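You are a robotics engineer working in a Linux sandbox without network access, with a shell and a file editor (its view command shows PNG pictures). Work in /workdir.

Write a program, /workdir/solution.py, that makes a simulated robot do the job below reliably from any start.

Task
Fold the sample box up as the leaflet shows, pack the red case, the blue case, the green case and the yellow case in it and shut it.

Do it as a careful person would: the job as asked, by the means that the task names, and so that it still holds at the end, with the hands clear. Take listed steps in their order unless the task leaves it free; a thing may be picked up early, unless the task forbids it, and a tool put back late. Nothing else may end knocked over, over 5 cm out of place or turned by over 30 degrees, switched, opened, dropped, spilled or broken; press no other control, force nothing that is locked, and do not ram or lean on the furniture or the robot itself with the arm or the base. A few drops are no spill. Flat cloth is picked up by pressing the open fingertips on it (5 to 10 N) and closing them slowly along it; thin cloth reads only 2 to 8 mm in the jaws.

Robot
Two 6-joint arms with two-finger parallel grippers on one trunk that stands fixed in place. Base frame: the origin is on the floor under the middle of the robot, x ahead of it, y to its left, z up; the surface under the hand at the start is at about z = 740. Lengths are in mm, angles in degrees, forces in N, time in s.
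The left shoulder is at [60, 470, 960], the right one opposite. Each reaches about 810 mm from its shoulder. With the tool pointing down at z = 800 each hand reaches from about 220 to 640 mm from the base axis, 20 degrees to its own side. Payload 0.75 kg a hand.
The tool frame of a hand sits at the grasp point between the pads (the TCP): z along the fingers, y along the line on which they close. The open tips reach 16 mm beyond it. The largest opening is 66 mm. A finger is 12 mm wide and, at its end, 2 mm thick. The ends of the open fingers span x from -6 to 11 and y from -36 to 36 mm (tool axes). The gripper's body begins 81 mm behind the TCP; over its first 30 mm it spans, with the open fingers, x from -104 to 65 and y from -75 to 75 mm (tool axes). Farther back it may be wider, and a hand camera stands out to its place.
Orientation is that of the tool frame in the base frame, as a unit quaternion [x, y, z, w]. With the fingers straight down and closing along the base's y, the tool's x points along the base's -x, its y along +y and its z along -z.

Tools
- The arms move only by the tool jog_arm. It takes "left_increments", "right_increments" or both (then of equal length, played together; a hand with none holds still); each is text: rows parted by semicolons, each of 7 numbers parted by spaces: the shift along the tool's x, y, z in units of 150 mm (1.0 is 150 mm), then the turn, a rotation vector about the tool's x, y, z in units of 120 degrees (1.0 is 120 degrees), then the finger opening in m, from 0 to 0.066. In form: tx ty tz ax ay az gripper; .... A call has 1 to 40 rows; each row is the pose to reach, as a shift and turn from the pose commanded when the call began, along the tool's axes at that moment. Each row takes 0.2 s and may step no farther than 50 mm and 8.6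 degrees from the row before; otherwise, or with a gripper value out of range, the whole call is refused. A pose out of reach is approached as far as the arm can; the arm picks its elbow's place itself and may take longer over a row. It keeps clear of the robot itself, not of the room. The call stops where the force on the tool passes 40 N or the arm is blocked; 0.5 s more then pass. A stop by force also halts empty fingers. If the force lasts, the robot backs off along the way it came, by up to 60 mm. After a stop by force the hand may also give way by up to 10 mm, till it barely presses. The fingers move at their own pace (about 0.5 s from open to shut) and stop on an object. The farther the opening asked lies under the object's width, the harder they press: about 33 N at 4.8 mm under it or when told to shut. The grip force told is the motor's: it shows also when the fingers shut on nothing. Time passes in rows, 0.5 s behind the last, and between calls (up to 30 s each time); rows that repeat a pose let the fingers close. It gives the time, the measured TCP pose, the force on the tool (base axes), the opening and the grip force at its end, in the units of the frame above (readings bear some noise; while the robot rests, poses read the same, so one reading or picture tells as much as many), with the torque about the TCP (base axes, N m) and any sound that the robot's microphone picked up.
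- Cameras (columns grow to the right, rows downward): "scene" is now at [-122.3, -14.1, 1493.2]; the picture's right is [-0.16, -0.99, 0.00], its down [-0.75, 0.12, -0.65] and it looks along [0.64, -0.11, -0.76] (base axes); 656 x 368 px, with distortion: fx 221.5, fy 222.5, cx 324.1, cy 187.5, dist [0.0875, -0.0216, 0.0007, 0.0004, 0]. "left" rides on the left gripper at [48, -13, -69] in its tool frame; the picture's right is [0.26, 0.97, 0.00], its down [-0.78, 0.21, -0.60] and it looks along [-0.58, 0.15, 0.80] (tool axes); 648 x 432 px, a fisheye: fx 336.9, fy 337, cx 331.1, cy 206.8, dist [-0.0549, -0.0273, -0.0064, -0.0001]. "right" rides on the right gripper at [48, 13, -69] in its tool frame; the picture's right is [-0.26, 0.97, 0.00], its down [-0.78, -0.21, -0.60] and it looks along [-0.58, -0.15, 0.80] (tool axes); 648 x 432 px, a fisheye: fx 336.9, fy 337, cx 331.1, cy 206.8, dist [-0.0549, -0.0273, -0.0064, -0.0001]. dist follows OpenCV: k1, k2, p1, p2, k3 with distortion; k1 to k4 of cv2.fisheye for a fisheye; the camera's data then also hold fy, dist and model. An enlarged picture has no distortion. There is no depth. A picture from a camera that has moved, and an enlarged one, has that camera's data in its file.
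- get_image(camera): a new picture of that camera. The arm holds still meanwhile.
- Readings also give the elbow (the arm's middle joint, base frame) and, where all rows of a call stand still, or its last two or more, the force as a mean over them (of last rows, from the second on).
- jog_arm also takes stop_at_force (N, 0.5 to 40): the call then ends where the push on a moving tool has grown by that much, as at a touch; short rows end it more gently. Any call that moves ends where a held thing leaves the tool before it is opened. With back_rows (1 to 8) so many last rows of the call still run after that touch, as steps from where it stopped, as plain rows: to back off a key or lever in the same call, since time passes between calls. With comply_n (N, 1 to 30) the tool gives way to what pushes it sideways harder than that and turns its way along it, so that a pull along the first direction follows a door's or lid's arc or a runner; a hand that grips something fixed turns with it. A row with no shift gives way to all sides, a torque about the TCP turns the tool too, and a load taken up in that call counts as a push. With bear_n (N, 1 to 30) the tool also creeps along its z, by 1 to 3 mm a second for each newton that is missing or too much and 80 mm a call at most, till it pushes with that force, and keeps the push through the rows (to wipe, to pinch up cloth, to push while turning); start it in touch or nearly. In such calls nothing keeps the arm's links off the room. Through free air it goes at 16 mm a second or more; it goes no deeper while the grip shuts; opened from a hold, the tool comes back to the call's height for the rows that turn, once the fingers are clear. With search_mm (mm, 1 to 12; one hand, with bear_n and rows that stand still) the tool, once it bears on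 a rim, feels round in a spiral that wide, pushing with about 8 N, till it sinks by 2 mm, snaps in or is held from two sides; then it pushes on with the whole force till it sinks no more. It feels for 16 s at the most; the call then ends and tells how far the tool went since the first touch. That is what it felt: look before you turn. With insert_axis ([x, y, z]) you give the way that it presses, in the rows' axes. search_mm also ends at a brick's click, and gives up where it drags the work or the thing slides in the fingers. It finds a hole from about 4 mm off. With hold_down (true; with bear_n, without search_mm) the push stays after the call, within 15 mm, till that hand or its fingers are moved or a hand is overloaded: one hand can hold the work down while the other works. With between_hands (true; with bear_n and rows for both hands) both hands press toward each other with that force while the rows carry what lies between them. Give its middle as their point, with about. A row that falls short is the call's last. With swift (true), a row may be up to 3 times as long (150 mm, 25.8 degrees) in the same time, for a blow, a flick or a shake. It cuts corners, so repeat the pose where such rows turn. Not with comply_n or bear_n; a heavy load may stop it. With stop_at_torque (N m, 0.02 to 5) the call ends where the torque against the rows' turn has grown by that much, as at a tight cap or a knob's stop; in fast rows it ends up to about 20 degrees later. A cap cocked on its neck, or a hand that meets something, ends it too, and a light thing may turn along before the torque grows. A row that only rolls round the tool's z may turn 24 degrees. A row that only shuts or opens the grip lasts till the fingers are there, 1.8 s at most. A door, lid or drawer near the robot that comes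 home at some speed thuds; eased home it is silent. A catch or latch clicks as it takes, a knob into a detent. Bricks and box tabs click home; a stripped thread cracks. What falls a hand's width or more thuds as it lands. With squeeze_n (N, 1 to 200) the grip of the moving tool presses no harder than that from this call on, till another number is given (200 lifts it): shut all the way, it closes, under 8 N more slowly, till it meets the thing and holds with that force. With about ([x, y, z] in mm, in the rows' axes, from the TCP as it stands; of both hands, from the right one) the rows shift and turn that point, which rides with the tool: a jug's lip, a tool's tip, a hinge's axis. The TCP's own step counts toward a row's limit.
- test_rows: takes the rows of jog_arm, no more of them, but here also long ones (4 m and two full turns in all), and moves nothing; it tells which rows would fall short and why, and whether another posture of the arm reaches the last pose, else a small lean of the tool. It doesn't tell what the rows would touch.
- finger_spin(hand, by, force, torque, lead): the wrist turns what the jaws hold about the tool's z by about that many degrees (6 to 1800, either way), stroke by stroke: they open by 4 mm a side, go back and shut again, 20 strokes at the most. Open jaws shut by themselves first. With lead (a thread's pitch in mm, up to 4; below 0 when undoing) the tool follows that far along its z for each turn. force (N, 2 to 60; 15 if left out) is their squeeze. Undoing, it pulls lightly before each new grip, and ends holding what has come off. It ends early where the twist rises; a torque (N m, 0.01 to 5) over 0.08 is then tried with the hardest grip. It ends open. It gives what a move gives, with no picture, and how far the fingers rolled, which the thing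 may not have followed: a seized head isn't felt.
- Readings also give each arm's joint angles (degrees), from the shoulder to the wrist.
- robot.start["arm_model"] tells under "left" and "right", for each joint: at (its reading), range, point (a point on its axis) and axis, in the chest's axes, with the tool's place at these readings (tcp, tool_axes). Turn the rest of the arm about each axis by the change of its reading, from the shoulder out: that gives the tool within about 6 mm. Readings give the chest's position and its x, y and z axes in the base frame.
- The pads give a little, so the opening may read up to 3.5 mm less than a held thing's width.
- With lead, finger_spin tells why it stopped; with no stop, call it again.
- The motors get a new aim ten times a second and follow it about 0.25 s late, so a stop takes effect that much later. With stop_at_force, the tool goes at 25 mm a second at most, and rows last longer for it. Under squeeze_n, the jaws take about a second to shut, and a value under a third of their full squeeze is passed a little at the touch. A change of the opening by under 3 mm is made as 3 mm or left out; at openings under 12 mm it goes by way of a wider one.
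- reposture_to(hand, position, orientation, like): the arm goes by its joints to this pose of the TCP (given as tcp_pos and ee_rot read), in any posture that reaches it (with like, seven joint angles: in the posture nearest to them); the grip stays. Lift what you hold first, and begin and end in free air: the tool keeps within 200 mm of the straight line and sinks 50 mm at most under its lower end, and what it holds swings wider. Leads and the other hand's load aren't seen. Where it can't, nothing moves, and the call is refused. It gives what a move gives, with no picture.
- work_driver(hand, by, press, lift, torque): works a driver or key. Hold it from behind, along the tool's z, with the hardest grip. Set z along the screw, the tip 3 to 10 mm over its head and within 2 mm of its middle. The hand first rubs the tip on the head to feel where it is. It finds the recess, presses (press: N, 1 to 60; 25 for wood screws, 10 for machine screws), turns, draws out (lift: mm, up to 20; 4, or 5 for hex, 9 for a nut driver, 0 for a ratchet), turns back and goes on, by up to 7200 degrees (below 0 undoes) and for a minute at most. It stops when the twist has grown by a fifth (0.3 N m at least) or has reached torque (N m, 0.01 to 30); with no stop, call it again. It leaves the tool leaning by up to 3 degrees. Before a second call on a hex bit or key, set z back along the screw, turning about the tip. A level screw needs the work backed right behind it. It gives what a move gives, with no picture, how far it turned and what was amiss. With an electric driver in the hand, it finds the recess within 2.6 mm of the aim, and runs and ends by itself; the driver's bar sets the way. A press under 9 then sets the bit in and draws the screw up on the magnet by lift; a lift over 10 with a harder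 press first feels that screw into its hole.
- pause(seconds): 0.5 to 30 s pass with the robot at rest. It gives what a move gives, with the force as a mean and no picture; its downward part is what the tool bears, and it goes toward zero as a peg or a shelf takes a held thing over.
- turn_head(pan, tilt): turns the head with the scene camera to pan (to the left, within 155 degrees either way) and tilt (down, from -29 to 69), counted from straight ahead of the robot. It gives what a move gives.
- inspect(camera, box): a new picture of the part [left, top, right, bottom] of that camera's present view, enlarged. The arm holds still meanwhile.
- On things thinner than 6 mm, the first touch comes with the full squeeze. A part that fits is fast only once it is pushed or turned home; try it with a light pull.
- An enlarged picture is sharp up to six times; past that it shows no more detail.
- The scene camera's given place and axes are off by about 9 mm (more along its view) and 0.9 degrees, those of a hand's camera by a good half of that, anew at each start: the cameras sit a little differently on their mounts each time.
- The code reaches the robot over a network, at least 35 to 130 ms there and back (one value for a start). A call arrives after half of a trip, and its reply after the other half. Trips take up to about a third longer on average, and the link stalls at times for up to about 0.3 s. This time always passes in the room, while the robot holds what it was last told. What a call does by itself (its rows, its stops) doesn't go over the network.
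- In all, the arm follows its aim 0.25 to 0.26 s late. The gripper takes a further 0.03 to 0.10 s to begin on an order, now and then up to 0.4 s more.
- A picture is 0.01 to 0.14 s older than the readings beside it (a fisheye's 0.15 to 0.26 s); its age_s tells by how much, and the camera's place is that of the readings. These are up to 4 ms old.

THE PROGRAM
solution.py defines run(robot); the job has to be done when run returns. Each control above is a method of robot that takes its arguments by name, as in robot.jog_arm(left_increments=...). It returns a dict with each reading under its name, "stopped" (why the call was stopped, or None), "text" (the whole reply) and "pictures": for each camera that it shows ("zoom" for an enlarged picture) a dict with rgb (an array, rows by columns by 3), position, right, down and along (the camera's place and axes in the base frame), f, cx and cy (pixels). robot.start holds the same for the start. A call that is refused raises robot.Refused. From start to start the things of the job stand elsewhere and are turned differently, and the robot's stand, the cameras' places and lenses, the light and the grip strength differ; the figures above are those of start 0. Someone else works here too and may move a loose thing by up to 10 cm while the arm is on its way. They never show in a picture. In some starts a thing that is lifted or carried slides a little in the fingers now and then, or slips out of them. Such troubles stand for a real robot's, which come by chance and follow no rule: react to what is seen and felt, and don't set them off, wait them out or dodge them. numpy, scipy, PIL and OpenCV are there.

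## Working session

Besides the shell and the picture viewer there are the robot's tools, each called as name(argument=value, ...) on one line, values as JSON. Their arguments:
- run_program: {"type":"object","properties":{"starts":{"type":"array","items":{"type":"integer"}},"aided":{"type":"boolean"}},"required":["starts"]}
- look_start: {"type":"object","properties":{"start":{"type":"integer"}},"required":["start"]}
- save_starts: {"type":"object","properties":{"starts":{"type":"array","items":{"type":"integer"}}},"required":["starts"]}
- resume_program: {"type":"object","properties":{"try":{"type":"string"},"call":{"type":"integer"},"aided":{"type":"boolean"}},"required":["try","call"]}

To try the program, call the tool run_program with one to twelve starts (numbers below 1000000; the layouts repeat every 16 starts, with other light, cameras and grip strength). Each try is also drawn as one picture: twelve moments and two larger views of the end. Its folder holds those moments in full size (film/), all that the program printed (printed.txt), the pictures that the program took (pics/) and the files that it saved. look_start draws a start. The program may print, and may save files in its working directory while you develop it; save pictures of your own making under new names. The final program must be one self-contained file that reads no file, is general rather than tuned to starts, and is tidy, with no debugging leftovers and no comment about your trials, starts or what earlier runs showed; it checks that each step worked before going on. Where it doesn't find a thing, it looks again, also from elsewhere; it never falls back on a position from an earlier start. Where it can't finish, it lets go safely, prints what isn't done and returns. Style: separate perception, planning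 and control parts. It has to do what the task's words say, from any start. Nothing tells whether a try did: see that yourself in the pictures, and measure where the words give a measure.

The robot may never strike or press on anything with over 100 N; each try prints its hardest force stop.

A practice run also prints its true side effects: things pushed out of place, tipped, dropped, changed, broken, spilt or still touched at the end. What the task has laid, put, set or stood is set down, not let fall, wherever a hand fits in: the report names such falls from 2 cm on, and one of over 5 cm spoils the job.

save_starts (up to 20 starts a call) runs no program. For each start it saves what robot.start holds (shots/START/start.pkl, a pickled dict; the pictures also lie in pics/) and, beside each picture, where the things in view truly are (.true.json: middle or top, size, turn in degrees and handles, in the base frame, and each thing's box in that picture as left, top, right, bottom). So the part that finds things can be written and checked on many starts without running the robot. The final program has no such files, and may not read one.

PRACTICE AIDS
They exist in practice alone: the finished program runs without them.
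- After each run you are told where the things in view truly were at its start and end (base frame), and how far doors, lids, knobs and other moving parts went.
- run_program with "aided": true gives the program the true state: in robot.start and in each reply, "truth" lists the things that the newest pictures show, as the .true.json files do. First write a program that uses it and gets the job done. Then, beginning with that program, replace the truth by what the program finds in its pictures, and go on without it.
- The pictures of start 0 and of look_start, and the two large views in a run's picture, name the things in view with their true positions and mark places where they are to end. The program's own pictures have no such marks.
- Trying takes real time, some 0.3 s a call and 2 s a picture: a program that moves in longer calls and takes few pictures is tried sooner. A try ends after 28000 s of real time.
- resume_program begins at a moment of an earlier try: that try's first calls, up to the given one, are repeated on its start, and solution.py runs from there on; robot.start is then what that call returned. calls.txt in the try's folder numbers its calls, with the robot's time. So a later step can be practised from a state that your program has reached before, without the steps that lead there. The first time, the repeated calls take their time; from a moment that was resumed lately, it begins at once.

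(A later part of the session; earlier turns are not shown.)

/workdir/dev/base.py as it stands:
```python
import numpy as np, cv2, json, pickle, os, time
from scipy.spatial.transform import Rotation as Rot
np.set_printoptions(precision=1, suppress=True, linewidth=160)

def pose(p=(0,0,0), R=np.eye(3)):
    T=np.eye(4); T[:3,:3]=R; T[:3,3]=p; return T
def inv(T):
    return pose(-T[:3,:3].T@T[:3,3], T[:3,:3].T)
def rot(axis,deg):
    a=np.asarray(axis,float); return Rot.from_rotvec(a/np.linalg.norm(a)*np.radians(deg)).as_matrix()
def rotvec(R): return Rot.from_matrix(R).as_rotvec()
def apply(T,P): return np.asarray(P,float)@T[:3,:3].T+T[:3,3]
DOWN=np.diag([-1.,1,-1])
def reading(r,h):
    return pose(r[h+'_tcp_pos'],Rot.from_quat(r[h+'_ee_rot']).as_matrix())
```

run_program(starts=[10,26], aided=true)

```text
start 10: the program ran to its end; ended at 134 s after 129 calls; force stops 0; side effects: none; picture: runs/004_start10/film.png
truly, at the start (base frame, mm): sample box middle [357.0, -25.0, 741.0], turned -8.0 degrees; red case middle [339.0, -344.0, 749.0], turned -161.0 degrees; sample box inside top [357.0, -24.0, 743.0], turned -8.0 degrees; blue case middle [377.0, -268.0, 749.0], turned 156.0 degrees; green case middle [276.0, 315.0, 749.0], turned 180.0 degrees; yellow case middle [474.0, 343.0, 749.0], turned -114.0 degrees; sample box inner wall middle [337.0, -174.0, 741.0], turned to 0.0 degrees (shut 90.0, open 0.0); sample box wall top middle [340.0, -149.0, 741.0], turned to -0.0 degrees (shut 90.0, open 0.0); sample box front wall middle [343.0, -124.0, 741.0], turned to -0.0 degrees (shut 90.0, open 0.0); sample box right front ear middle [456.0, -141.0, 741.0], turned to -0.0 degrees (shut 90.0, open 0.0); sample box lid middle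 [383.0, 166.0, 741.0], turned to 0.0 degrees (shut 90.0, open 0.0); sample box left front ear middle [230.0, -111.0, 741.0], turned to -0.0 degrees (shut 90.0, open 0.0); sample box right side middle [470.0, -41.0, 741.0], turned to 0.0 degrees (shut 90.0, open 0.0); sample box lid flap middle [395.0, 255.0, 741.0], turned to 0.0 degrees (shut 90.0, open 0.0); sample box left lid wing middle [280.0, 183.0, 741.0], turned to 0.0 degrees (shut 90.0, open 0.0); sample box back wall middle [370.0, 73.0, 741.0], turned to -0.0 degrees (shut 90.0, open 0.0)
truly, at the end (base frame, mm): sample box middle [357.0, -25.0, 741.0], turned -8.0 degrees; red case middle [339.0, -344.0, 749.0], turned -161.0 degrees; sample box inside top [357.0, -24.0, 743.0], turned -8.0 degrees; blue case middle [377.0, -268.0, 749.0], turned 156.0 degrees; green case middle [276.0, 315.0, 749.0], turned 180.0 degrees; yellow case middle [474.0, 343.0, 749.0], turned -114.0 degrees; sample box lid flap middle [395.0, 255.0, 741.0], turned to 0.0 degrees (shut 90.0, open 0.0); sample box left lid wing middle [280.0, 183.0, 741.0], turned to 0.0 degrees (shut 90.0, open 0.0); sample box inner wall middle [337.0, -174.0, 741.0], turned to 0.0 degrees (shut 90.0, open 0.0); sample box lid middle [383.0, 166.0, 741.0], turned to 0.0 degrees (shut 90.0, open 0.0); sample box wall top middle [340.0, -149.0, 741.0], turned to -0.0 degrees (shut 90.0, open 0.0); sample box front wall middle [343.0, -124.0, 741.0], turned to -0.0 degrees (shut 90.0, open 0.0); sample box right front ear middle [456.0, -141.0, 741.0], turned to -0.0 degrees (shut 90.0, open 0.0); sample box right lid wing middle [487.0, 155.0, 741.0], turned to 0.0 degrees (shut 90.0, open 0.0); sample box left front ear middle [230.0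, -111.0, 741.0], turned to -0.0 degrees (shut 90.0, open 0.0); notebook middle [666.0, 540.0, 774.0], turned -95.0 degrees
truly, parts that move: sample box inner wall turns from 90 (shut) to 0 (open) degrees: 0 at the start, 0 to 0 on the way, 0 at the end; sample box wall top turns from 90 (shut) to 0 (open) degrees: -0 at the start, -0 to -0 on the way, -0 at the end; sample box front wall turns from 90 (shut) to 0 (open) degrees: -0 at the start, -0 to -0 on the way, -0 at the end; sample box right front ear turns from 90 (shut) to 0 (open) degrees: -0 at the start, -0 to -0 on the way, -0 at the end; sample box lid turns from 90 (shut) to 0 (open) degrees: 0 at the start, 0 to 0 on the way, 0 at the end; sample box left front ear turns from 90 (shut) to 0 (open) degrees: -0 at the start, -0 to -0 on the way, -0 at the end; sample box right side turns from 90 (shut) to 0 (open) degrees: 0 at the start, 0 to 0 on the way, 0 at the end; sample box lid flap turns from 90 (shut) to 0 (open) degrees: 0 at the start, 0 to 0 on the way, 0 at the end
0.0, 'tilt': 0, 'foot_top_z': [740.0, 758.0]}, {'name': 'yellow case', 'centre': [474.0, 343.0, 749.0], 'size': [41.0, 41.0, 18.0], 'yaw': -114.0, 'tilt': 0, 'foot_top_z': [740.0, 758.0]}, {'name': 'sample box lid flap', 'centre': [395.0, 255.0, 741.0], 'handles': [[397.0, 266.0, 741.0]], 'moves': 'turns', 'axis': [0.99, -0.14, 0.0], 'pivot': [393.0, 237.0, 741.0], 'now': 0.0, 'shut_open': [90.0, 0.0]}, {'name': 'sample box left lid wing', 'centre': [280.0, 183.0, 741.0], 'handles': [[270.0, 195.0, 741.0]], 'moves': 'turns', 'axis': [0.14, 0.99, 0.0], 'pivot': [297.0, 178.0, 741.0], 'now': 0.0, 'shut_open': [90.0, 0.0]}, {'name': 'sample box inner wall', 'centre': [337.0, -174.0, 741.0], 'handles': [[335.0, -188.0, 741.0]], 'moves':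 'turns', 'axis': [-0.99, 0.14, 0.0], 'pivot': [340.0, -152.0, 741.0], 'now': 0.0, 'shut_open': [90.0, 0.0]}, {'name': 'sample box lid', 'centre': [383.0, 166.0, 741.0], 'moves': 'turns', 'axis': [0.99, -0.14, 0.0], 'pivot': [373.0, 95.0, 741.0], 'now': 0.0, 'shut_open': [90.0, 0.0]}, {'name': 'sample box wall top', 'centre': [340.0, -149.0, 741.0], 'moves': 'turns', 'axis': [-0.99, 0.14, 0.0], 'pivot': [340.0, -146.0, 741.0], 'now': -0.0, 'shut_open': [90.0, 0.0]}, {'name': 'sample box front wall', 'centre': [343.0, -124.0, 741.0], 'moves': 'turns', 'axis': [-0.99, 0.14, 0.0], 'pivot': [347.0, -101.0, 741.0], 'now': -0.0, 'shut_open': [90.0, 0.0]}, {'name': 'sample box right front ear', 'centre': [456.0, -141.0, 741.0], 'handles': [[449.0, -163.0, 741.0]], 'moves': 'turns', 'axis': [-0.99, 0.14, 0.0], 'pivot': [461.0, -113.0, 741.0], 'now': -0.0, 'shut_open': [90.0, 0.0]}, {'name': 'sample box right lid wing', 'centre': [487.0, 155.0, 741.0], 'handles': [[500.0, 163.0, 741.0]], 'moves': 'turns', 'axis': [-0.14, -0.99, 0.0], 'pivot': [469.0, 155.0, 741.0], 'now': 0.0, 'shut_open': [90.0, 0.0]}, {'name': 'sample box left front ear', 'centre': [230.0, -111.0, 741.0], 'handles': [[236.0, -134.0, 741.0]], 'moves': 'turns', 'axis': [-0.99, 0.14, 0.0], 'pivot': [233.0, -82.0, 741.0], 'now': -0.0, 'shut_open': [90.0, 0.0]}, {'name': 'notebook', 'centre': [666.0, 540.0, 774.0], 'size': [155.0, 210.0, 13.0], 'yaw': -95.0, 'tilt': 0, 'foot_top_z': [768.0, 781.0]}], 'pictures': {}}
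refused it found no way there; nothing moved
refused it found no way there; nothing moved
refused it found no way there; nothing moved
refused it found no way there; nothing moved
dict_keys(['stopped', 'text', 'taken', 'truth', 'pictures', 'cmd', 'hand'])
taken

start 26: the program ran to its end; ended at 129 s after 129 calls; force stops 0; side effects: none; picture: runs/004_start26/film.png
truly, at the start (base frame, mm): sample box middle [357.0, -25.0, 741.0], turned -8.0 degrees; red case middle [339.0, -344.0, 749.0], turned -161.0 degrees; sample box inside top [357.0, -24.0, 743.0], turned -8.0 degrees; blue case middle [376.0, -268.0, 749.0], turned 156.0 degrees; green case middle [276.0, 315.0, 749.0], turned 180.0 degrees; yellow case middle [474.0, 343.0, 749.0], turned -114.0 degrees; sample box wall top middle [340.0, -149.0, 741.0], turned to -0.0 degrees (shut 90.0, open 0.0); sample box front wall middle [343.0, -124.0, 741.0], turned to -0.0 degrees (shut 90.0, open 0.0); sample box inner wall middle [336.0, -175.0, 741.0], turned to 0.0 degrees (shut 90.0, open 0.0); sample box left front ear middle [230.0, -111.0, 741.0], turned to -0.0 degrees (shut 90.0, open 0.0); sample box right front ear middle [456.0, -142.0, 741.0], turned to -0.0 degrees (shut 90.0, open 0.0); sample box left side middle [244.0, -10.0, 741.0], turned to 0.0 degrees (shut 90.0, open 0.0); sample box left lid wing middle [280.0, 183.0, 741.0], turned to 0.0 degrees (shut 90.0, open 0.0); sample box lid middle [383.0, 166.0, 741.0], turned to 0.0 degrees (shut 90.0, open 0.0); sample box left back ear middle [257.0, 88.0, 741.0], turned to 0.0 degrees (shut 90.0, open 0.0); sample box right side middle [470.0, -41.0, 741.0], turned to 0.0 degrees (shut 90.0, open 0.0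)
truly, at the end (base frame, mm): sample box middle [357.0, -25.0, 741.0], turned -8.0 degrees; red case middle [339.0, -344.0, 749.0], turned -161.0 degrees; sample box inside top [357.0, -24.0, 743.0], turned -8.0 degrees; blue case middle [376.0, -268.0, 749.0], turned 156.0 degrees; green case middle [276.0, 315.0, 749.0], turned 180.0 degrees; yellow case middle [474.0, 343.0, 749.0], turned -114.0 degrees; sample box lid flap middle [395.0, 255.0, 741.0], turned to 0.0 degrees (shut 90.0, open 0.0); sample box left lid wing middle [280.0, 183.0, 741.0], turned to 0.0 degrees (shut 90.0, open 0.0); sample box inner wall middle [336.0, -175.0, 741.0], turned to 0.0 degrees (shut 90.0, open 0.0); sample box lid middle [383.0, 166.0, 741.0], turned to 0.0 degrees (shut 90.0, open 0.0); sample box wall top middle [340.0, -149.0, 741.0], turned to -0.0 degrees (shut 90.0, open 0.0); sample box front wall middle [343.0, -124.0, 741.0], turned to -0.0 degrees (shut 90.0, open 0.0); sample box right front ear middle [456.0, -142.0, 741.0], turned to -0.0 degrees (shut 90.0, open 0.0); sample box right lid wing middle [487.0, 155.0, 741.0], turned to 0.0 degrees (shut 90.0, open 0.0); sample box left front ear middle [230.0, -111.0, 741.0], turned to -0.0 degrees (shut 90.0, open 0.0); notebook middle [666.0, 540.0, 774.0], turned -95.0 degrees
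truly, parts that move: sample box wall top turns from 90 (shut) to 0 (open) degrees: -0 at the start, -0 to -0 on the way, -0 at the end; sample box front wall turns from 90 (shut) to 0 (open) degrees: -0 at the start, -0 to -0 on the way, -0 at the end; sample box inner wall turns from 90 (shut) to 0 (open) degrees: 0 at the start, 0 to 0 on the way, 0 at the end; sample box left front ear turns from 90 (shut) to 0 (open) degrees: -0 at the start, -0 to -0 on the way, -0 at the end; sample box right front ear turns from 90 (shut) to 0 (open) degrees: -0 at the start, -0 to -0 on the way, -0 at the end; sample box left side turns from 90 (shut) to 0 (open) degrees: 0 at the start, 0 to 0 on the way, 0 at the end; sample box left lid wing turns from 90 (shut) to 0 (open) degrees: 0 at the start, 0 to 0 on the way, 0 at the end; sample box lid turns from 90 (shut) to 0 (open) degrees: 0 at the start, 0 to 0 on the way, 0 at the end
0.0, 'tilt': 0, 'foot_top_z': [740.0, 758.0]}, {'name': 'yellow case', 'centre': [474.0, 343.0, 749.0], 'size': [41.0, 41.0, 18.0], 'yaw': -114.0, 'tilt': 0, 'foot_top_z': [740.0, 758.0]}, {'name': 'sample box lid flap', 'centre': [395.0, 255.0, 741.0], 'handles': [[397.0, 266.0, 741.0]], 'moves': 'turns', 'axis': [0.99, -0.14, 0.0], 'pivot': [393.0, 237.0, 741.0], 'now': 0.0, 'shut_open': [90.0, 0.0]}, {'name': 'sample box left lid wing', 'centre': [280.0, 183.0, 741.0], 'handles': [[270.0, 195.0, 741.0]], 'moves': 'turns', 'axis': [0.14, 0.99, 0.0], 'pivot': [297.0, 178.0, 741.0], 'now': 0.0, 'shut_open': [90.0, 0.0]}, {'name': 'sample box inner wall', 'centre': [336.0, -175.0, 741.0], 'handles': [[335.0, -189.0, 741.0]], 'moves': 'turns', 'axis': [-0.99, 0.14, 0.0], 'pivot': [339.0, -153.0, 741.0], 'now': 0.0, 'shut_open': [90.0, 0.0]}, {'name':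 'sample box lid', 'centre': [383.0, 166.0, 741.0], 'moves': 'turns', 'axis': [0.99, -0.14, 0.0], 'pivot': [373.0, 95.0, 741.0], 'now': 0.0, 'shut_open': [90.0, 0.0]}, {'name': 'sample box wall top', 'centre': [340.0, -149.0, 741.0], 'moves': 'turns', 'axis': [-0.99, 0.14, 0.0], 'pivot': [340.0, -146.0, 741.0], 'now': -0.0, 'shut_open': [90.0, 0.0]}, {'name': 'sample box front wall', 'centre': [343.0, -124.0, 741.0], 'moves': 'turns', 'axis': [-0.99, 0.14, 0.0], 'pivot': [347.0, -101.0, 741.0], 'now': -0.0, 'shut_open': [90.0, 0.0]}, {'name': 'sample box right front ear', 'centre': [456.0, -142.0, 741.0], 'handles': [[449.0, -163.0, 741.0]], 'moves': 'turns', 'axis': [-0.99, 0.14, 0.0], 'pivot': [461.0, -113.0, 741.0], 'now': -0.0, 'shut_open': [90.0, 0.0]}, {'name': 'sample box right lid wing', 'centre': [487.0, 155.0, 741.0], 'handles': [[500.0, 163.0, 741.0]], 'moves': 'turns', 'axis': [-0.14, -0.99, 0.0], 'pivot': [469.0, 154.0, 741.0], 'now': 0.0, 'shut_open': [90.0, 0.0]}, {'name': 'sample box left front ear', 'centre': [230.0, -111.0, 741.0], 'handles': [[236.0, -134.0, 741.0]], 'moves': 'turns', 'axis': [-0.99, 0.14, 0.0], 'pivot': [233.0, -82.0, 741.0], 'now': -0.0, 'shut_open': [90.0, 0.0]}, {'name': 'notebook', 'centre': [666.0, 540.0, 774.0], 'size': [155.0, 210.0, 13.0], 'yaw': -95.0, 'tilt': 0, 'foot_top_z': [768.0, 781.0]}], 'pictures': {}}
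refused it found no way there; nothing moved
refused it found no way there; nothing moved
refused it found no way there; nothing moved
refused it found no way there; nothing moved
dict_keys(['stopped', 'text', 'taken', 'truth', 'pictures', 'cmd', 'hand'])
taken
```

```bash
cd /workdir; ls runs/004_start10 ; head -c 900 runs/004_start10/printed.txt; echo; python3 -c "
import pickle
s,log=pickle.load(open('runs/004_start10/log.pkl','rb'))
print(len(log)); print({k:v for k,v in log[0]['pictures']['right'].items() if k!='rgb'})
from PIL import Image
W=Image.new('RGB',(648*3,432*2))
for i,k in enumerate([0,3,6,25,28,31]):
    W.paste(Image.fromarray(log[k]['pictures'][log[k]['hand']]['rgb']),((i%3)*648,(i//3)*432))
W.save('m1.png')
"
```

```text
calls.txt
film
film.png
log.pkl
pics
printed.txt
solution.py
/workdir/runs/004_start10 True
{'stopped': None, 'text': 'right hand would fall short: row 2, 3 (row 2: the arm is stretched; short by 15.0 mm and 0.0 degrees; no clear posture reaches the last pose from here)', 'right hand would fall short': 'row 2, 3 (row 2: the arm is stretched; short by 15.0 mm and 0.0 degrees; no clear posture reaches the last pose from here)', 'truth': [{'name': 'sample box', 'centre': [357.0, -25.0, 741.0], 'size': [183.0, 153.0, 3.0], 'yaw': -8.0, 'tilt': 0, 'foot_top_z': [740.0, 743.0]}, {'name': 'red case', 'centre': [339.0, -344.0, 749.0], 'size': [41.0, 41.0, 18.0], 'yaw': -161.0, 'tilt': 0, 'foot_top_z': [740.0, 758.0]}, {'name': 'sample box inside', 'top': [357.0, -24.0, 743.0], 'size': [156.0, 116.0], 'yaw': -8.0}, {'name': 'blue case', 'centre': [377.0, -268.0, 749.0], 'size': [41.0, 41.0, 18.0], 'yaw': 156.0, 'tilt': 0, 'foot_top_z': [740.0, 758.0]}, {'n
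40
{'position': array([349.9, -59.9, 931.8]), 'right': array([0.9087, 0.2982, 0.2923]), 'down': array([ 0.2798, -0.9544,  0.1039]), 'along': array([ 0.31  , -0.0127, -0.9507]), 'f': 336.9, 'cx': 331.1, 'cy': 206.8, 'fy': 337.0, 'dist': array([-0.0549, -0.0273, -0.0064, -0.0001]), 'model': 'fisheye', 'age_s': 0.206}
```

View /workdir/m1.png

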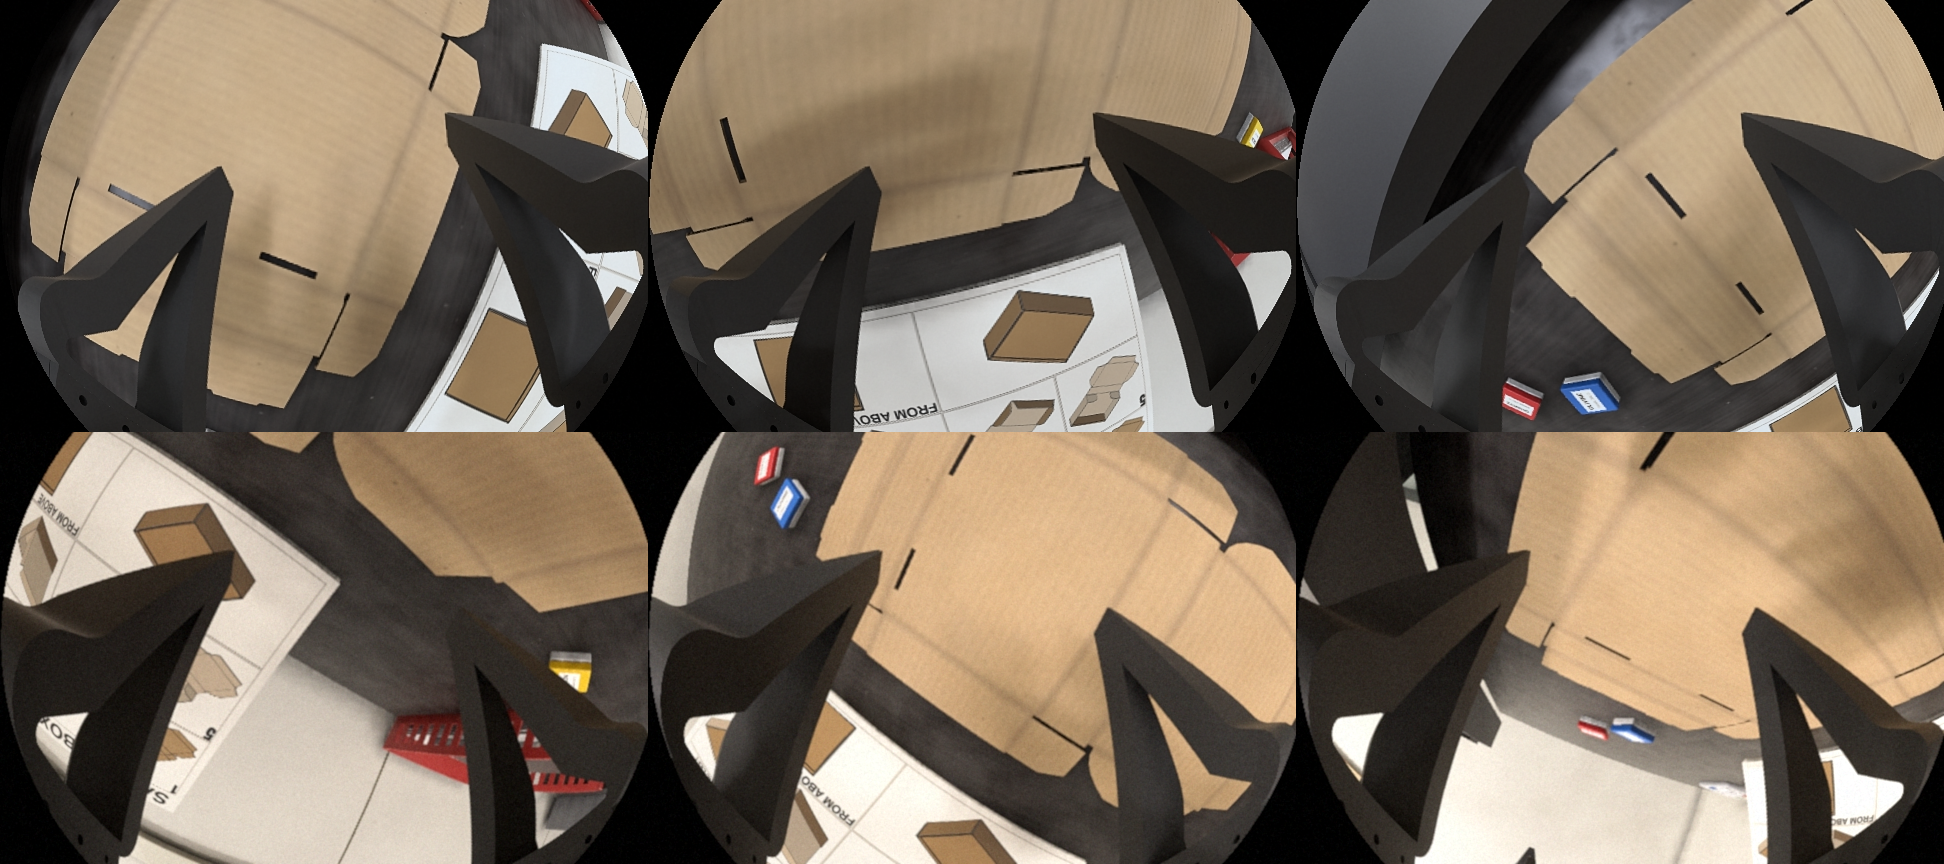

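```bash
cd /workdir/dev && cat > flat.py <<'EOF'
from base import *
from scipy.optimize import least_squares
from scipy.ndimage import map_coordinates
TH=2.8
HALF=[(0,-170.4),(33,-170.4),(35,-173.4),(66,-173.4),(68,-170.4),(86,-170.4),(88.5,-128.3),(88.5,-121.6),(93,-121.6),(93,-80),(91.5,-76.5),(91.5,-73.3),(95.3,-73.3),(95.3,-131),(125,-131),(134.5,-112),(134.5,-73.3),(136.6,-73.3),(136.6,73.3),(134.5,73.3),(134.5,106),(125,125),(95.3,125),(95.3,73.3),(92.5,73.3),(92.5,121.6),(88.5,121.6),(88.5,128),(96,129.5),(103,134),(110,142),(118,154),(124.5,167),(124.5,242),(88.5,256.5),(88.5,264.7),(83,264.7),(71,300.7),(0,300.7)]
SLOT=[(33,-67.5),(33,-72),(69,-72),(69,-67.5)]
def outline(step=3,half=HALF,slot=SLOT):
    P=[];N=[];I=[]
    k=0
    for poly,closed,sgn in ((half,False,1),(slot,True,-1)):
        poly=np.array(poly,float)
        for a,b in zip(poly[:None if closed else -1],np.roll(poly,-1,0)):
            L=np.linalg.norm(b-a); t=(b-a)/L; n=np.array([t[1],-t[0]])*sgn
            k+=1
            if L<6: continue
            for s in np.linspace(2,L-2,max(2,int(L/step))):
                for m in (1,-1):
                    P.append([m*(a+t*s)[0],(a+t*s)[1],TH]);N.append([m*n[0],n[1],0]);I.append(k)
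    return np.array(P),np.array(N),np.array(I)
def campose(pic):
    R=np.stack([pic['right'],pic['down'],pic['along']],1); U,_,V=np.linalg.svd(R)
    return pose(pic['position'],U@V)
def project(pic,Pc):
    x,y,z=Pc[...,0],Pc[...,1],Pc[...,2]
    m=pic.get('model')
    if m=='fisheye':
        r=np.hypot(x,y)+1e-9; th=np.arctan2(r,z); k=pic['dist']; t2=np.minimum(th,1.3)**2
        s=th*(1+t2*(k[0]+t2*(k[1]+t2*(k[2]+t2*k[3]))))/r
        a,b=x*s,y*s
    else:
        z=np.maximum(z,1e-3); a,b=x/z,y/z
        if m=='radial':
            k=pic['dist']; r2=np.minimum(a*a+b*b,3.2); g=1+r2*(k[0]+r2*(k[1]+r2*k[4]))
            a,b=a*g+2*k[2]*a*b+k[3]*(r2+2*a*a),b*g+k[2]*(r2+2*b*b)+2*k[3]*a*b
    return np.stack([a*pic['f']+pic['cx'],b*pic.get('fy',pic['f'])+pic['cy']],-1)
def cardness(rgb):
    f=cv2.GaussianBlur(rgb.astype('f4'),(0,0),0.7)
    return f[...,0]-f[...,2]
def delta(x): return pose(x[:3],Rot.from_rotvec(np.radians(x[3:6])).as_matrix())
def find_edges(pic,C,Tcb,P,N,valid,rng,level):
    Pc=apply(Tcb,P); p=project(pic,Pc); T=np.cross([0,0,1],N)
    t=project(pic,apply(Tcb,P+T*.5))-p; n=np.stack([t[:,1],-t[:,0]],1); n/=np.linalg.norm(n,axis=1,keepdims=True)+1e-9
    n*=np.sign(((project(pic,apply(Tcb,P+N*.5))-p)*n).sum(1))[:,None]
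    s=np.arange(-rng-2,rng+2.1,0.5)
    q=p[:,None]+n[:,None]*s[None,:,None]
    v=map_coordinates(C,[q[...,1],q[...,0]],order=1); ok=map_coordinates(valid,[q[...,1],q[...,0]],order=0)>0
    g=(v[:,:-4]-v[:,4:])*(ok[:,:-4]&ok[:,4:]); sc=s[2:-2]
    pk=(g[:,1:-1]>=g[:,:-2])&(g[:,1:-1]>g[:,2:])&(g[:,1:-1]>level*.25)
    w=np.where(pk,np.minimum(g[:,1:-1],level*.5)*np.exp(-.5*(sc[1:-1]/rng)**2),0)
    j=w.argmax(1)+1; i=np.arange(len(j)); good=(w.max(1)>0)&(Pc[:,2]>20)
    a,b,c=g[i,j-1],g[i,j],g[i,j+1]
    off=sc[j]+.5*np.clip(.5*(a-c)/(a-2*b+c-1e-9),-1,1)
    return p+n*off[:,None],n,good
def fit_flat(pic,Tcb,valid,P,N,ranges=(40,30,20,12,8,5,3,3),tcp=np.zeros(3)):
    C=cardness(pic['rgb']); level=np.percentile(C[valid>0],90)
    A=pose(tcp)
    for rng in ranges:
        q,n,g=find_edges(pic,C,Tcb,P,N,valid,rng,level)
        f=lambda x:np.r_[((project(pic,apply(A@delta(x)@inv(A)@Tcb,P[g]))-q[g])*n[g]).sum(1),x*.05*rng/3]
        r=least_squares(f,np.zeros(6),loss='cauchy',f_scale=rng/5)
        Tcb=A@delta(r.x)@inv(A)@Tcb
    res=r.fun[:-6]
    return Tcb,res,(q,n,g),np.linalg.inv(r.jac.T@r.jac)
EOF
cat > a1.py <<'EOF'
from flat import *
import sys
TP=np.load('../true_poses.npy')[10]
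Tb=pose([TP[0],TP[1],740],rot([0,0,1],np.degrees(TP[2])))
P,N,I=outline()
out={}
for run in ['004_start10','004_start26']:
  s,log=pickle.load(open(f'../runs/{run}/log.pkl','rb'))
  for hand in ['right','left']:
    L=[l for l in log if l['hand']==hand]
    mx=np.max([cardness(l['pictures'][hand]['rgb']) for l in L],0); mb=np.percentile([l['pictures'][hand]['rgb'].min(2) for l in L],95,axis=0)
    valid=cv2.erode(cv2.morphologyEx(((mx>35)|(mb>100)).astype('u1'),cv2.MORPH_CLOSE,np.ones((5,5))),np.ones((7,7)),borderValue=0)
    cv2.imwrite(f'valid_{run}_{hand}.png',valid*255)
    M=inv(reading(s,hand))@campose(s['pictures'][hand])
    print(run,hand,'mount',M[:3,3])
    for k,l in enumerate(L):
        pic=l['pictures'][hand]; Tc=campose(pic)
        Tcb,res,e,cov=fit_flat(pic,inv(Tc)@Tb,valid,P,N,tcp=inv(M)[:3,3])
        Tt=Tb@inv(Tcb)@inv(M); Tr=Tc@inv(M)
        D=inv(Tr)@Tt
        inl=(abs(res)<1).sum()
        if run=='004_start10' or k<8: print(k,len(res),inl,'%.2f'%np.median(abs(res)),'tool dp',D[:3,3],'dr',np.degrees(rotvec(D[:3,:3])),'base dp',Tt[:3,3]-Tr[:3,3],'dr',np.degrees(rotvec(Tt[:3,:3]@Tr[:3,:3].T)),'cmd',Tr[:3,3]-l['cmd'][:3,3])
        out.setdefault((run,hand),[]).append(dict(Tr=Tr,Tt=Tt,Tcb=Tcb,e=e,inl=inl,n=len(res),cov=cov,M=M,pic={a:b for a,b in pic.items() if a!='rgb'}))
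pickle.dump(out,open('a1.pkl','wb'))
EOF
python3 a1.py
```

```text
004_start10 right mount [ 47.1  13.  -69.7]
0 348 324 0.28 tool dp [-3.3  1.7 -1.1] dr [-1.4  1.3  1.7] base dp [ 3.3 -2.   0.3] dr [ 2.   0.7 -1.4] cmd [-3.4 -4.4 -9.4]
1 278 252 0.23 tool dp [-7.1  3.9  0.8] dr [-0.1 -1.4  0.4] base dp [-4.2  6.9 -0.1] dr [ 1.3  0.1 -0.6] cmd [ 0.8 -7.1 -9.4]
2 289 282 0.24 tool dp [-4.7 -2.5 -3.2] dr [ 0.7 -0.8  1.3] base dp [1.6 2.3 5.6] dr [ 1.   0.1 -1.3] cmd [ -3.   -1.4 -19.6]
3 218 212 0.20 tool dp [-2.3  1.1 -0.4] dr [-1.6  0.3  1.4] base dp [1.8 1.4 1.3] dr [ 1.7  1.  -0.8] cmd [ -1.   -7.9 -11.2]
4 286 255 0.21 tool dp [0.8 2.7 1.2] dr [-2.   0.   0.5] base dp [-1.4  2.5 -1. ] dr [ 1.9  0.5 -0.5] cmd [ -2.9  -0.9 -16.6]
5 235 208 0.19 tool dp [-4.4  1.7 -2.7] dr [-0.9 -0.3  1.7] base dp [-2.4  3.8  3.1] dr [ 1.1  1.2 -1. ] cmd [ 1.4 -3.5 -6.3]
6 290 284 0.22 tool dp [ 3.2 -1.2  2.4] dr [-2.   1.9  0.1] base dp [-3.8  1.1 -1.2] dr [ 2.6  0.5 -0.9] cmd [ -3.9  -1.1 -13.9]
7 281 254 0.15 tool dp [ 3.2 -2.  -2. ] dr [-0.8  2.2  1.3] base dp [-4.2  0.2  0.5] dr [ 2.3  1.4 -0.1] cmd [ -1.1  -6.5 -11.2]
8 257 229 0.20 tool dp [-5.4  2.  -1.9] dr [-0.5 -1.1  1. ] base dp [-3.2  4.8  1.7] dr [ 1.3  0.8 -0.6] cmd [ -4.2  -4.4 -10.7]
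9 190 179 0.13 tool dp [-9.2 -3.7  2.1] dr [ 1.9 -0.8  0.5] base dp [-6.6  7.5 -1.4] dr [ 1.9 -0.2 -0.8] cmd [ -2.2  -1.8 -14.4]
10 302 280 0.25 tool dp [-5.3 -5.   0.4] dr [ 2.  -0.1  1.2] base dp [-3.6  6.3  0.7] dr [ 1.9 -0.3 -1.3] cmd [ -2.7  -1.6 -15.5]
11 284 281 0.19 tool dp [-5.6 -1.3  0.6] dr [ 0.3 -1.5  0.7] base dp [-1.   5.7  0.2] dr [ 1.5  0.4 -0.5] cmd [ -4.5  -2.2 -11.8]
12 303 275 0.23 tool dp [-5.1  2.6 -2.1] dr [-0.8 -0.5  1.5] base dp [-4.4  4.2  0.6] dr [ 1.1  1.1 -0.8] cmd [  2.2  -4.6 -14.6]
13 339 321 0.16 tool dp [-8.1 -0.7  0.3] dr [ 0.8 -0.6  1.2] base dp [-6.8  3.7  2.3] dr [ 1.   0.8 -0.8] cmd [-5.5 -1.9 -8.7]
14 304 302 0.16 tool dp [1.1 2.3 0. ] dr [-1.6  0.3  1.2] base dp [-1.1  2.2  0.5] dr [ 1.8  0.6 -0.7] cmd [  1.6  -3.5 -11.4]
15 295 272 0.20 tool dp [-6.  -3.   0.3] dr [ 1.3 -0.6  0.9] base dp [-2.8  6.  -0.1] dr [ 1.6 -0.2 -0.6] cmd [-5.6 -2.4 -9.2]
16 253 250 0.16 tool dp [ 4.  -3.3  2.6] dr [-1.5  2.5 -0.1] base dp [-5.7  0.3 -1.3] dr [ 2.7  0.7 -0.6] cmd [-0.1 -5.1 -8.7]
17 311 299 0.20 tool dp [0.2 0.2 0.6] dr [-1.1  2.9 -0.3] base dp [-0.2  0.3 -0.5] dr [ 2.8  1.4 -0.5] cmd [-2.8  0.2 -8. ]
18 298 275 0.20 tool dp [ 2.3  1.2 -0.5] dr [-1.7  1.3  1.1] base dp [-2.4  1.1 -0.1] dr [ 1.9  1.4 -0.4] cmd [  0.7  -4.4 -18.6]
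004_start10 left mount [ 46.8 -12.3 -69.3]
0 153 149 0.20 tool dp [-1.9 -0.4  6.6] dr [ 1.2  1.7 -2.2] base dp [ 3.5 -0.3 -5.9] dr [-1.2  1.8  2.2] cmd [-4.5  4.8 -9.4]
1 292 277 0.24 tool dp [-0.3 -5.7  6.3] dr [ 1.6 -1.3 -2.2] base dp [-2.1  3.  -7.6] dr [-1.1  2.   1.9] cmd [ -2.    6.2 -10.9]
2 205 201 0.12 tool dp [-5.3 -2.2  3.2] dr [-0.   0.1 -3.5] base dp [ 6.3 -1.1 -1.6] dr [-0.7  1.4  3.1] cmd [ -3.9   2.6 -11.8]
3 325 315 0.25 tool dp [-3.4 -0.6  3.2] dr [ 0.9 -0.1 -3. ] base dp [ 2.8 -2.9 -2.5] dr [-0.7  1.3  2.7] cmd [-2.1  6.2 -7.4]
4 194 186 0.19 tool dp [-1.  -2.7  3. ] dr [ 0.6  1.4 -2.2] base dp [ 1.8 -2.3 -3. ] dr [-1.   1.2  2.2] cmd [ -5.2   3.5 -15.8]
5 166 87 0.87 tool dp [152.3 -94.8 -63.2] dr [-8.  -8.8 -8.5] base dp [-10.  185.2 -42.1] dr [-13.6   1.4   5.3] cmd [-1.7  1.6 -6.4]
6 110 110 0.12 tool dp [-3.7 -0.   9.5] dr [-1.6  0.9 -2.9] base dp [ 8.6  0.5 -5.4] dr [-0.7  1.5  3. ] cmd [ -0.4   3.7 -15.8]
7 239 232 0.25 tool dp [ 1.2 -4.9  6. ] dr [ 1.3 -1.2 -2.6] base dp [-1.1  2.7 -7.3] dr [-1.2  2.   2.1] cmd [ -1.8   7.1 -10.4]
8 287 279 0.22 tool dp [-2.8 -4.4  2.7] dr [ 0.9 -0.7 -3. ] base dp [-1.5 -5.6 -0.7] dr [-1.   1.3  2.8] cmd [ -3.7   2.7 -12.2]
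9 333 290 0.31 tool dp [-2.8 -4.7  1.7] dr [ 1.2  0.7 -2.4] base dp [ 2.6 -5.1 -0.2] dr [-0.6  1.6  2.1] cmd [ -1.6   5.2 -10.3]
10 299 291 0.26 tool dp [-2.  -4.1  5.3] dr [ 1.7 -1.7 -1.6] base dp [-4.2  0.4 -5.6] dr [-1.1  1.9  1.8] cmd [-0.7  7.1 -9.4]
11 215 207 0.25 tool dp [-2.7 -4.3  4.1] dr [ 0.7  1.9 -1.9] base dp [ 2.5 -3.6 -4.9] dr [-0.6  1.6  2.2] cmd [  0.    4.  -17.3]
12 174 173 0.14 tool dp [-2.4 -1.8  1.9] dr [ 0.2 -1.4 -3.1] base dp [-1.9 -3.  -0.2] dr [-0.9  1.6  2.9] cmd [ -1.7   6.4 -15.2]
13 291 283 0.22 tool dp [ 0.2 -6.1  6.6] dr [ 1.6 -1.  -2.3] base dp [-0.8  3.5 -8.2] dr [-1.1  1.9  2. ] cmd [ -0.2   7.4 -10.3]
14 254 251 0.18 tool dp [-0.6 -5.2  3.6] dr [ 0.8 -1.1 -2.7] base dp [-3.3  2.4 -4.8] dr [-0.4  2.   2.3] cmd [  1.5   6.2 -17.6]
15 289 264 0.23 tool dp [-2.3 -2.1  4.6] dr [ 0.3  1.2 -2.4] base dp [ 3.1 -2.1 -4. ] dr [-0.8  1.4  2.2] cmd [ -4.7   2.8 -10. ]
16 233 229 0.20 tool dp [-7.1 -0.6  4.3] dr [ 0.  -0.1 -3.1] base dp [ 6.2  3.  -4.6] dr [-0.6  1.1  2.8] cmd [  0.2   4.1 -11.5]
17 245 239 0.22 tool dp [ 1.9 -1.6  6.1] dr [ 0.5  0.9 -2.6] base dp [-0.4 -0.2 -6.5] dr [-0.8  1.   2.5] cmd [ -2.5   7.6 -14. ]
18 297 271 0.21 tool dp [ 0.3 -2.4  2.1] dr [-0.  -0.5 -3.3] base dp [-1.9 -0.9 -2.5] dr [-1.2  1.2  2.8] cmd [-2.5  1.4 -4.6]
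19 259 253 0.26 tool dp [-2.1 -5.4  7.1] dr [ 1.5 -1.9 -2. ] base dp [-3.   3.3 -8. ] dr [-1.1  2.   2.1] cmd [-0.7  6.9 -8.9]
20 311 292 0.23 tool dp [-1.7 -5.3  5. ] dr [ 1.8 -1.  -2.1] base dp [-4.4  0.7 -6. ] dr [-0.9  1.7  2.2] cmd [ -0.3   5.1 -16.4]
004_start26 right mount [ 48.5  12.5 -69.5]
0 288 231 0.30 tool dp [-0.1  6.7 -0.8] dr [-1.5  0.3  2.1] base dp [5.1 2.8 3.3] dr [ 1.3  0.3 -2.2] cmd [-3.8 -6.5 -9.9]
1 280 251 0.32 tool dp [-5.4  5.6 -0.4] dr [-0.1 -2.6  1. ] base dp [-5.7  5.1  1.4] dr [ 2.3  0.2 -1.5] cmd [-2.1 -6.4 -9.4]
2 288 257 0.25 tool dp [-2.9  0.3 -3. ] dr [ 0.8 -1.9  2. ] base dp [-0.9  0.9  4. ] dr [ 2.3  0.4 -1.8] cmd [ -6.2  -0.8 -19.1]
3 199 175 0.24 tool dp [-0.7  5.3 -0.5] dr [-1.8 -0.9  2. ] base dp [-0.7  5.   2. ] dr [ 2.3  0.  -1.6] cmd [ -1.3  -8.  -10.7]
4 264 252 0.17 tool dp [1.6 6.8 0.8] dr [-2.  -1.   1.1] base dp [-3.2  6.3 -0.2] dr [ 2.2 -0.4 -1.2] cmd [ -3.9  -1.6 -15.8]
5 236 214 0.17 tool dp [-2.5  5.2 -3. ] dr [-0.6 -1.5  2.3] base dp [-5.7  2.8  1.3] dr [ 2.5  0.8 -1.1] cmd [-0.3 -3.  -6.1]
6 242 208 0.28 tool dp [5.  4.9 0.8] dr [-2.1  1.   0.8] base dp [-1.4  6.9  0.5] dr [ 1.9 -0.2 -1.5] cmd [ -3.5  -2.3 -14.8]
7 257 235 0.14 tool dp [ 5.3  2.1 -2.1] dr [-1.   1.3  1.9] base dp [-3.7  4.4  2. ] dr [ 2.2  0.7 -0.9] cmd [ -1.2  -8.4 -10.3]
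004_start26 left mount [ 48.5 -13.  -69.6]
0 178 174 0.20 tool dp [ 2.4 -1.2 -0.8] dr [ 1.1  1.8 -2.5] base dp [-2.8 -0.4 -0. ] dr [-1.2  1.8  2.4] cmd [-4.3  3.8 -9.2]
1 293 281 0.21 tool dp [ 7.3 -6.4 -0.9] dr [ 1.8 -1.  -2.4] base dp [-1.8  9.6  0.5] dr [-0.8  2.   2.3] cmd [ -4.3   4.  -11. ]
2 212 207 0.13 tool dp [-1.1 -3.9 -4.4] dr [ 0.1  0.  -3.6] base dp [ 1.2 -1.2  5.7] dr [-0.8  1.3  3.2] cmd [ -4.9   2.3 -12.3]
3 336 323 0.22 tool dp [ 0.8 -1.4 -4.6] dr [ 0.9  0.1 -3.3] base dp [-1.1  0.8  4.7] dr [-0.6  1.6  3. ] cmd [-2.4  5.6 -7.3]
4 208 194 0.24 tool dp [ 3.8 -5.  -4.6] dr [ 0.8  1.1 -2.5] base dp [ 0.  -5.5  5.5] dr [-0.9  0.9  2.6] cmd [ -6.3   5.7 -17. ]
5 265 251 0.11 tool dp [1440.2 -409.9 -687. ] dr [ -5.5 -19.8  -3.9] base dp [ 267.5 1623.   -92. ] dr [-19.8   4.8  -4.5] cmd [-3.4 -0.1 -5.4]
6 121 120 0.10 tool dp [ 0.2 -2.5  2.7] dr [-1.6  0.9 -3.1] base dp [ 2.  -2.6 -1.6] dr [-0.8  1.6  3.2] cmd [ -0.9   5.6 -16.4]
7 259 250 0.20 tool dp [ 8.4 -5.5 -1.4] dr [ 1.5 -0.8 -2.9] base dp [-0.6 10.1  0. ] dr [-0.9  2.1  2.5] cmd [ -3.2   6.1 -10.6]
```

```bash
cd /workdir/dev && cat > kin.py <<'EOF'
from base import *
SG={'left':1,'right':-1}
RT=np.array([[0,0,1],[0,1,0],[-1,0,0.]])
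def Rx(a): c,s=np.cos(np.radians(a)),np.sin(np.radians(a)); return np.array([[1,0,0],[0,c,-s],[0,s,c]])
def Ry(a): c,s=np.cos(np.radians(a)),np.sin(np.radians(a)); return np.array([[c,0,s],[0,1,0],[-s,0,c]])
def Rz(a): c,s=np.cos(np.radians(a)),np.sin(np.radians(a)); return np.array([[c,-s,0],[s,c,0],[0,0,1]])
def chain(h,q):
    F=[pose((60,470*SG[h],960),Rz(q[0]))]
    for p,R in (((0,0,0),Ry(q[1])),((60,0,300),Ry(q[2]-90)),((200,0,0),Rx(q[3])),((100,0,0),Ry(q[4])),((105,0,0),Rx(q[5])),((94.8,0,0),RT)):
        F.append(F[-1]@pose(p,R))
    return F
def fk(h,q): return chain(h,q)[-1]
def ik(h,T):
    w=T[:3,3]-199.8*T[:3,2]-[60,470*SG[h],960]
    az=np.degrees(np.arctan2(w[1],w[0])); r=np.hypot(w[0],w[1]); d=np.hypot(r,w[2]); a,b=np.hypot(60,300),300
    A=np.degrees(np.arccos(np.clip((a*a+d*d-b*b)/(2*a*d),-1,1))); B=np.degrees(np.arccos(np.clip((b*b+d*d-a*a)/(2*b*d),-1,1)))
    el=np.degrees(np.arctan2(w[2],r))
    q2=90-el-A-11.31; q3=(B-el)+90-q2
    M=(Rz(az)@Ry(q2+q3-90)).T@T[:3,:3]@RT.T
    q5=np.degrees(np.arccos(np.clip(M[0,0],-1,1))); q4=np.degrees(np.arctan2(M[1,0],-M[2,0])); q6=np.degrees(np.arctan2(M[0,1],M[0,2]))
    return np.array([az,q2,q3,q4,q5,q6])
AX=[2,1,1,0,1,0]
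MASS=[(1,(20,0,210),0.79),(2,(110,0,0),0.32),(3,(50,0,0),0.41),(4,(45,0,0),0.12),(5,(5,0,0),0.62)]
def gravity(h,q):
    F=chain(h,q); t=np.zeros(6)
    for k,c,m in MASS:
        p=apply(F[k],c)
        for j in range(k+1): t[j]+=np.cross(p-F[j][:3,3],[0,0,-9.81*m])@F[j][:3,AX[j]]/1000
    return t
EOF
cat > a2.py <<'EOF'
from flat import *
from kin import *
out=pickle.load(open('a1.pkl','rb'))
s,log=pickle.load(open(f'../runs/004_start10/log.pkl','rb'))
for h in SG: print(ik(h,reading(s,h)),s[h+'_joint angles'])
np.set_printoptions(precision=2)
for mode in (0,1,2):
  print('mode',mode)
  for (run,h),L in out.items():
    L=[l for l in L if l['inl']>150 and np.linalg.norm(l['Tt'][:3,3]-l['Tr'][:3,3])<20]
    Q=[ik(h,l['Tr']) for l in L]; G=[gravity(h,q) for q in Q]
    def f(x,pr=True):
        r=[]
        for l,q,g in zip(L,Q,G):
            dq=x[:6].copy()
            if mode>=1: dq[1:5]+=x[12:16]*g[1:5]
            if mode>=2: dq[3]+=x[16]*np.tanh(g[3]/0.05)
            T=fk(h,q+dq)@delta(x[6:12]); D=inv(T)@l['Tt']
            r+= [*D[:3,3],*np.degrees(rotvec(D[:3,:3]))*3]
        return np.r_[r,x[:6]*.05,x[6:9]*.02,x[9:12]*.5,x[12:]*.05] if pr else np.array(r).reshape(-1,6)
    r=least_squares(f,np.zeros(17))
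    print(run,h,r.x,'rms',np.sqrt((f(r.x,False)**2).mean(0))/[1,1,1,3,3,3])
print(np.array(G)[:5],np.array(Q)[:5])
EOF
python3 a2.py
```

```text
[-42.   12.9  80.3  -0.   88.  -41.9] [42.0, 13.0, 0.0, 80.2, 0.1, 88.1, 41.8]
[42.8 16.7 83.6 -0.1 81.  42.6] [42.8, 16.7, 0.0, 83.7, 0.0, 80.9, 42.5]
mode 0
004_start10 right [ 0.05 -0.91  1.12  1.56 -1.41  0.04 -2.76 -1.41  3.03 -0.04  0.5   0.    0.    0.    0.    0.    0.  ] rms [1.92 1.35 1.01 0.3  0.54 0.26]
004_start10 left [ 0.67  0.03  0.13 -1.88  0.2  -0.75 -2.22 -3.3   3.53  0.1  -0.28 -0.01  0.    0.    0.    0.    0.  ] rms [0.62 1.06 0.5  0.21 0.16 0.15]
004_start26 right [-0.03 -0.64  0.7   1.62 -1.35  0.54 -0.05  2.04  2.21 -0.04 -0.57  0.01  0.    0.    0.    0.    0.  ] rms [1.81 1.22 1.05 0.32 0.54 0.22]
004_start26 left [ 0.85  0.14 -0.06 -1.77  0.31 -0.95  3.62 -5.06 -4.37  0.24 -0.13 -0.01  0.    0.    0.    0.    0.  ] rms [0.79 1.21 0.57 0.27 0.16 0.17]
mode 1
004_start10 right [ 0.03 -1.67  2.03  1.61 -1.38 -0.   -2.67 -1.47  3.29 -0.02  0.51 -0.    0.1  -0.27  0.34 -0.16  0.  ] rms [1.9  1.18 1.03 0.31 0.54 0.24]
004_start10 left [ 0.68 -0.25  0.74 -1.91  0.21 -0.73 -2.33 -3.38  3.58  0.1  -0.31 -0.01  0.04 -0.2  -0.44  0.06  0.  ] rms [0.58 0.93 0.49 0.25 0.17 0.13]
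004_start26 right [-0.04 -1.11  1.3   1.65 -1.34  0.52  0.01  1.99  2.34 -0.02 -0.57  0.01  0.06 -0.18  0.16 -0.09  0.  ] rms [1.8  1.14 1.11 0.32 0.54 0.21]
004_start26 left [ 0.86  0.03  0.72 -1.8   0.34 -0.9   3.53 -5.23 -4.43  0.24 -0.16 -0.01  0.02 -0.26 -0.42 -0.1   0.  ] rms [0.7  1.02 0.58 0.32 0.18 0.15]
mode 2
004_start10 right [ 0.03 -1.67  1.99  1.6  -1.38  0.   -2.65 -1.48  3.3  -0.01  0.52 -0.    0.1  -0.26  0.98 -0.18 -0.11] rms [1.9  1.16 1.03 0.3  0.54 0.24]
004_start10 left [ 0.68 -0.25  0.77 -1.91  0.21 -0.71 -2.34 -3.39  3.59  0.1  -0.31 -0.01  0.04 -0.21  0.11  0.04 -0.11] rms [0.58 0.93 0.49 0.25 0.16 0.13]
004_start26 right [-0.04 -1.11  1.28  1.64 -1.34  0.52  0.02  1.99  2.34 -0.02 -0.56  0.01  0.06 -0.18  0.54 -0.1  -0.07] rms [1.79 1.13 1.11 0.31 0.54 0.21]
004_start26 left [ 0.86  0.03  0.73 -1.8   0.34 -0.9   3.53 -5.24 -4.43  0.24 -0.16 -0.01  0.02 -0.26 -0.31 -0.1  -0.02] rms [0.7  1.02 0.58 0.32 0.18 0.15]
[[ 0.    7.77  3.21 -0.18  0.03  0.  ]
 [ 0.    8.1   3.42 -0.22  0.11 -0.  ]
 [ 0.    5.56  2.48  0.04  0.26  0.  ]
 [ 0.    6.24  2.75  0.12  0.14 -0.  ]
 [ 0.    6.3   3.04  0.13 -0.01  0.  ]] [[-53.71  39.32  77.54  19.27  59.29 -44.4 ]
 [-53.85  40.99  71.23  22.98  56.94  57.83]
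 [-48.33  20.94 121.05 -23.72  13.88 -46.9 ]
 [-59.07  25.56 108.23 -25.01  31.79 -17.63]
 [-42.81  22.99  97.76 -13.68  59.73 -67.09]]
```

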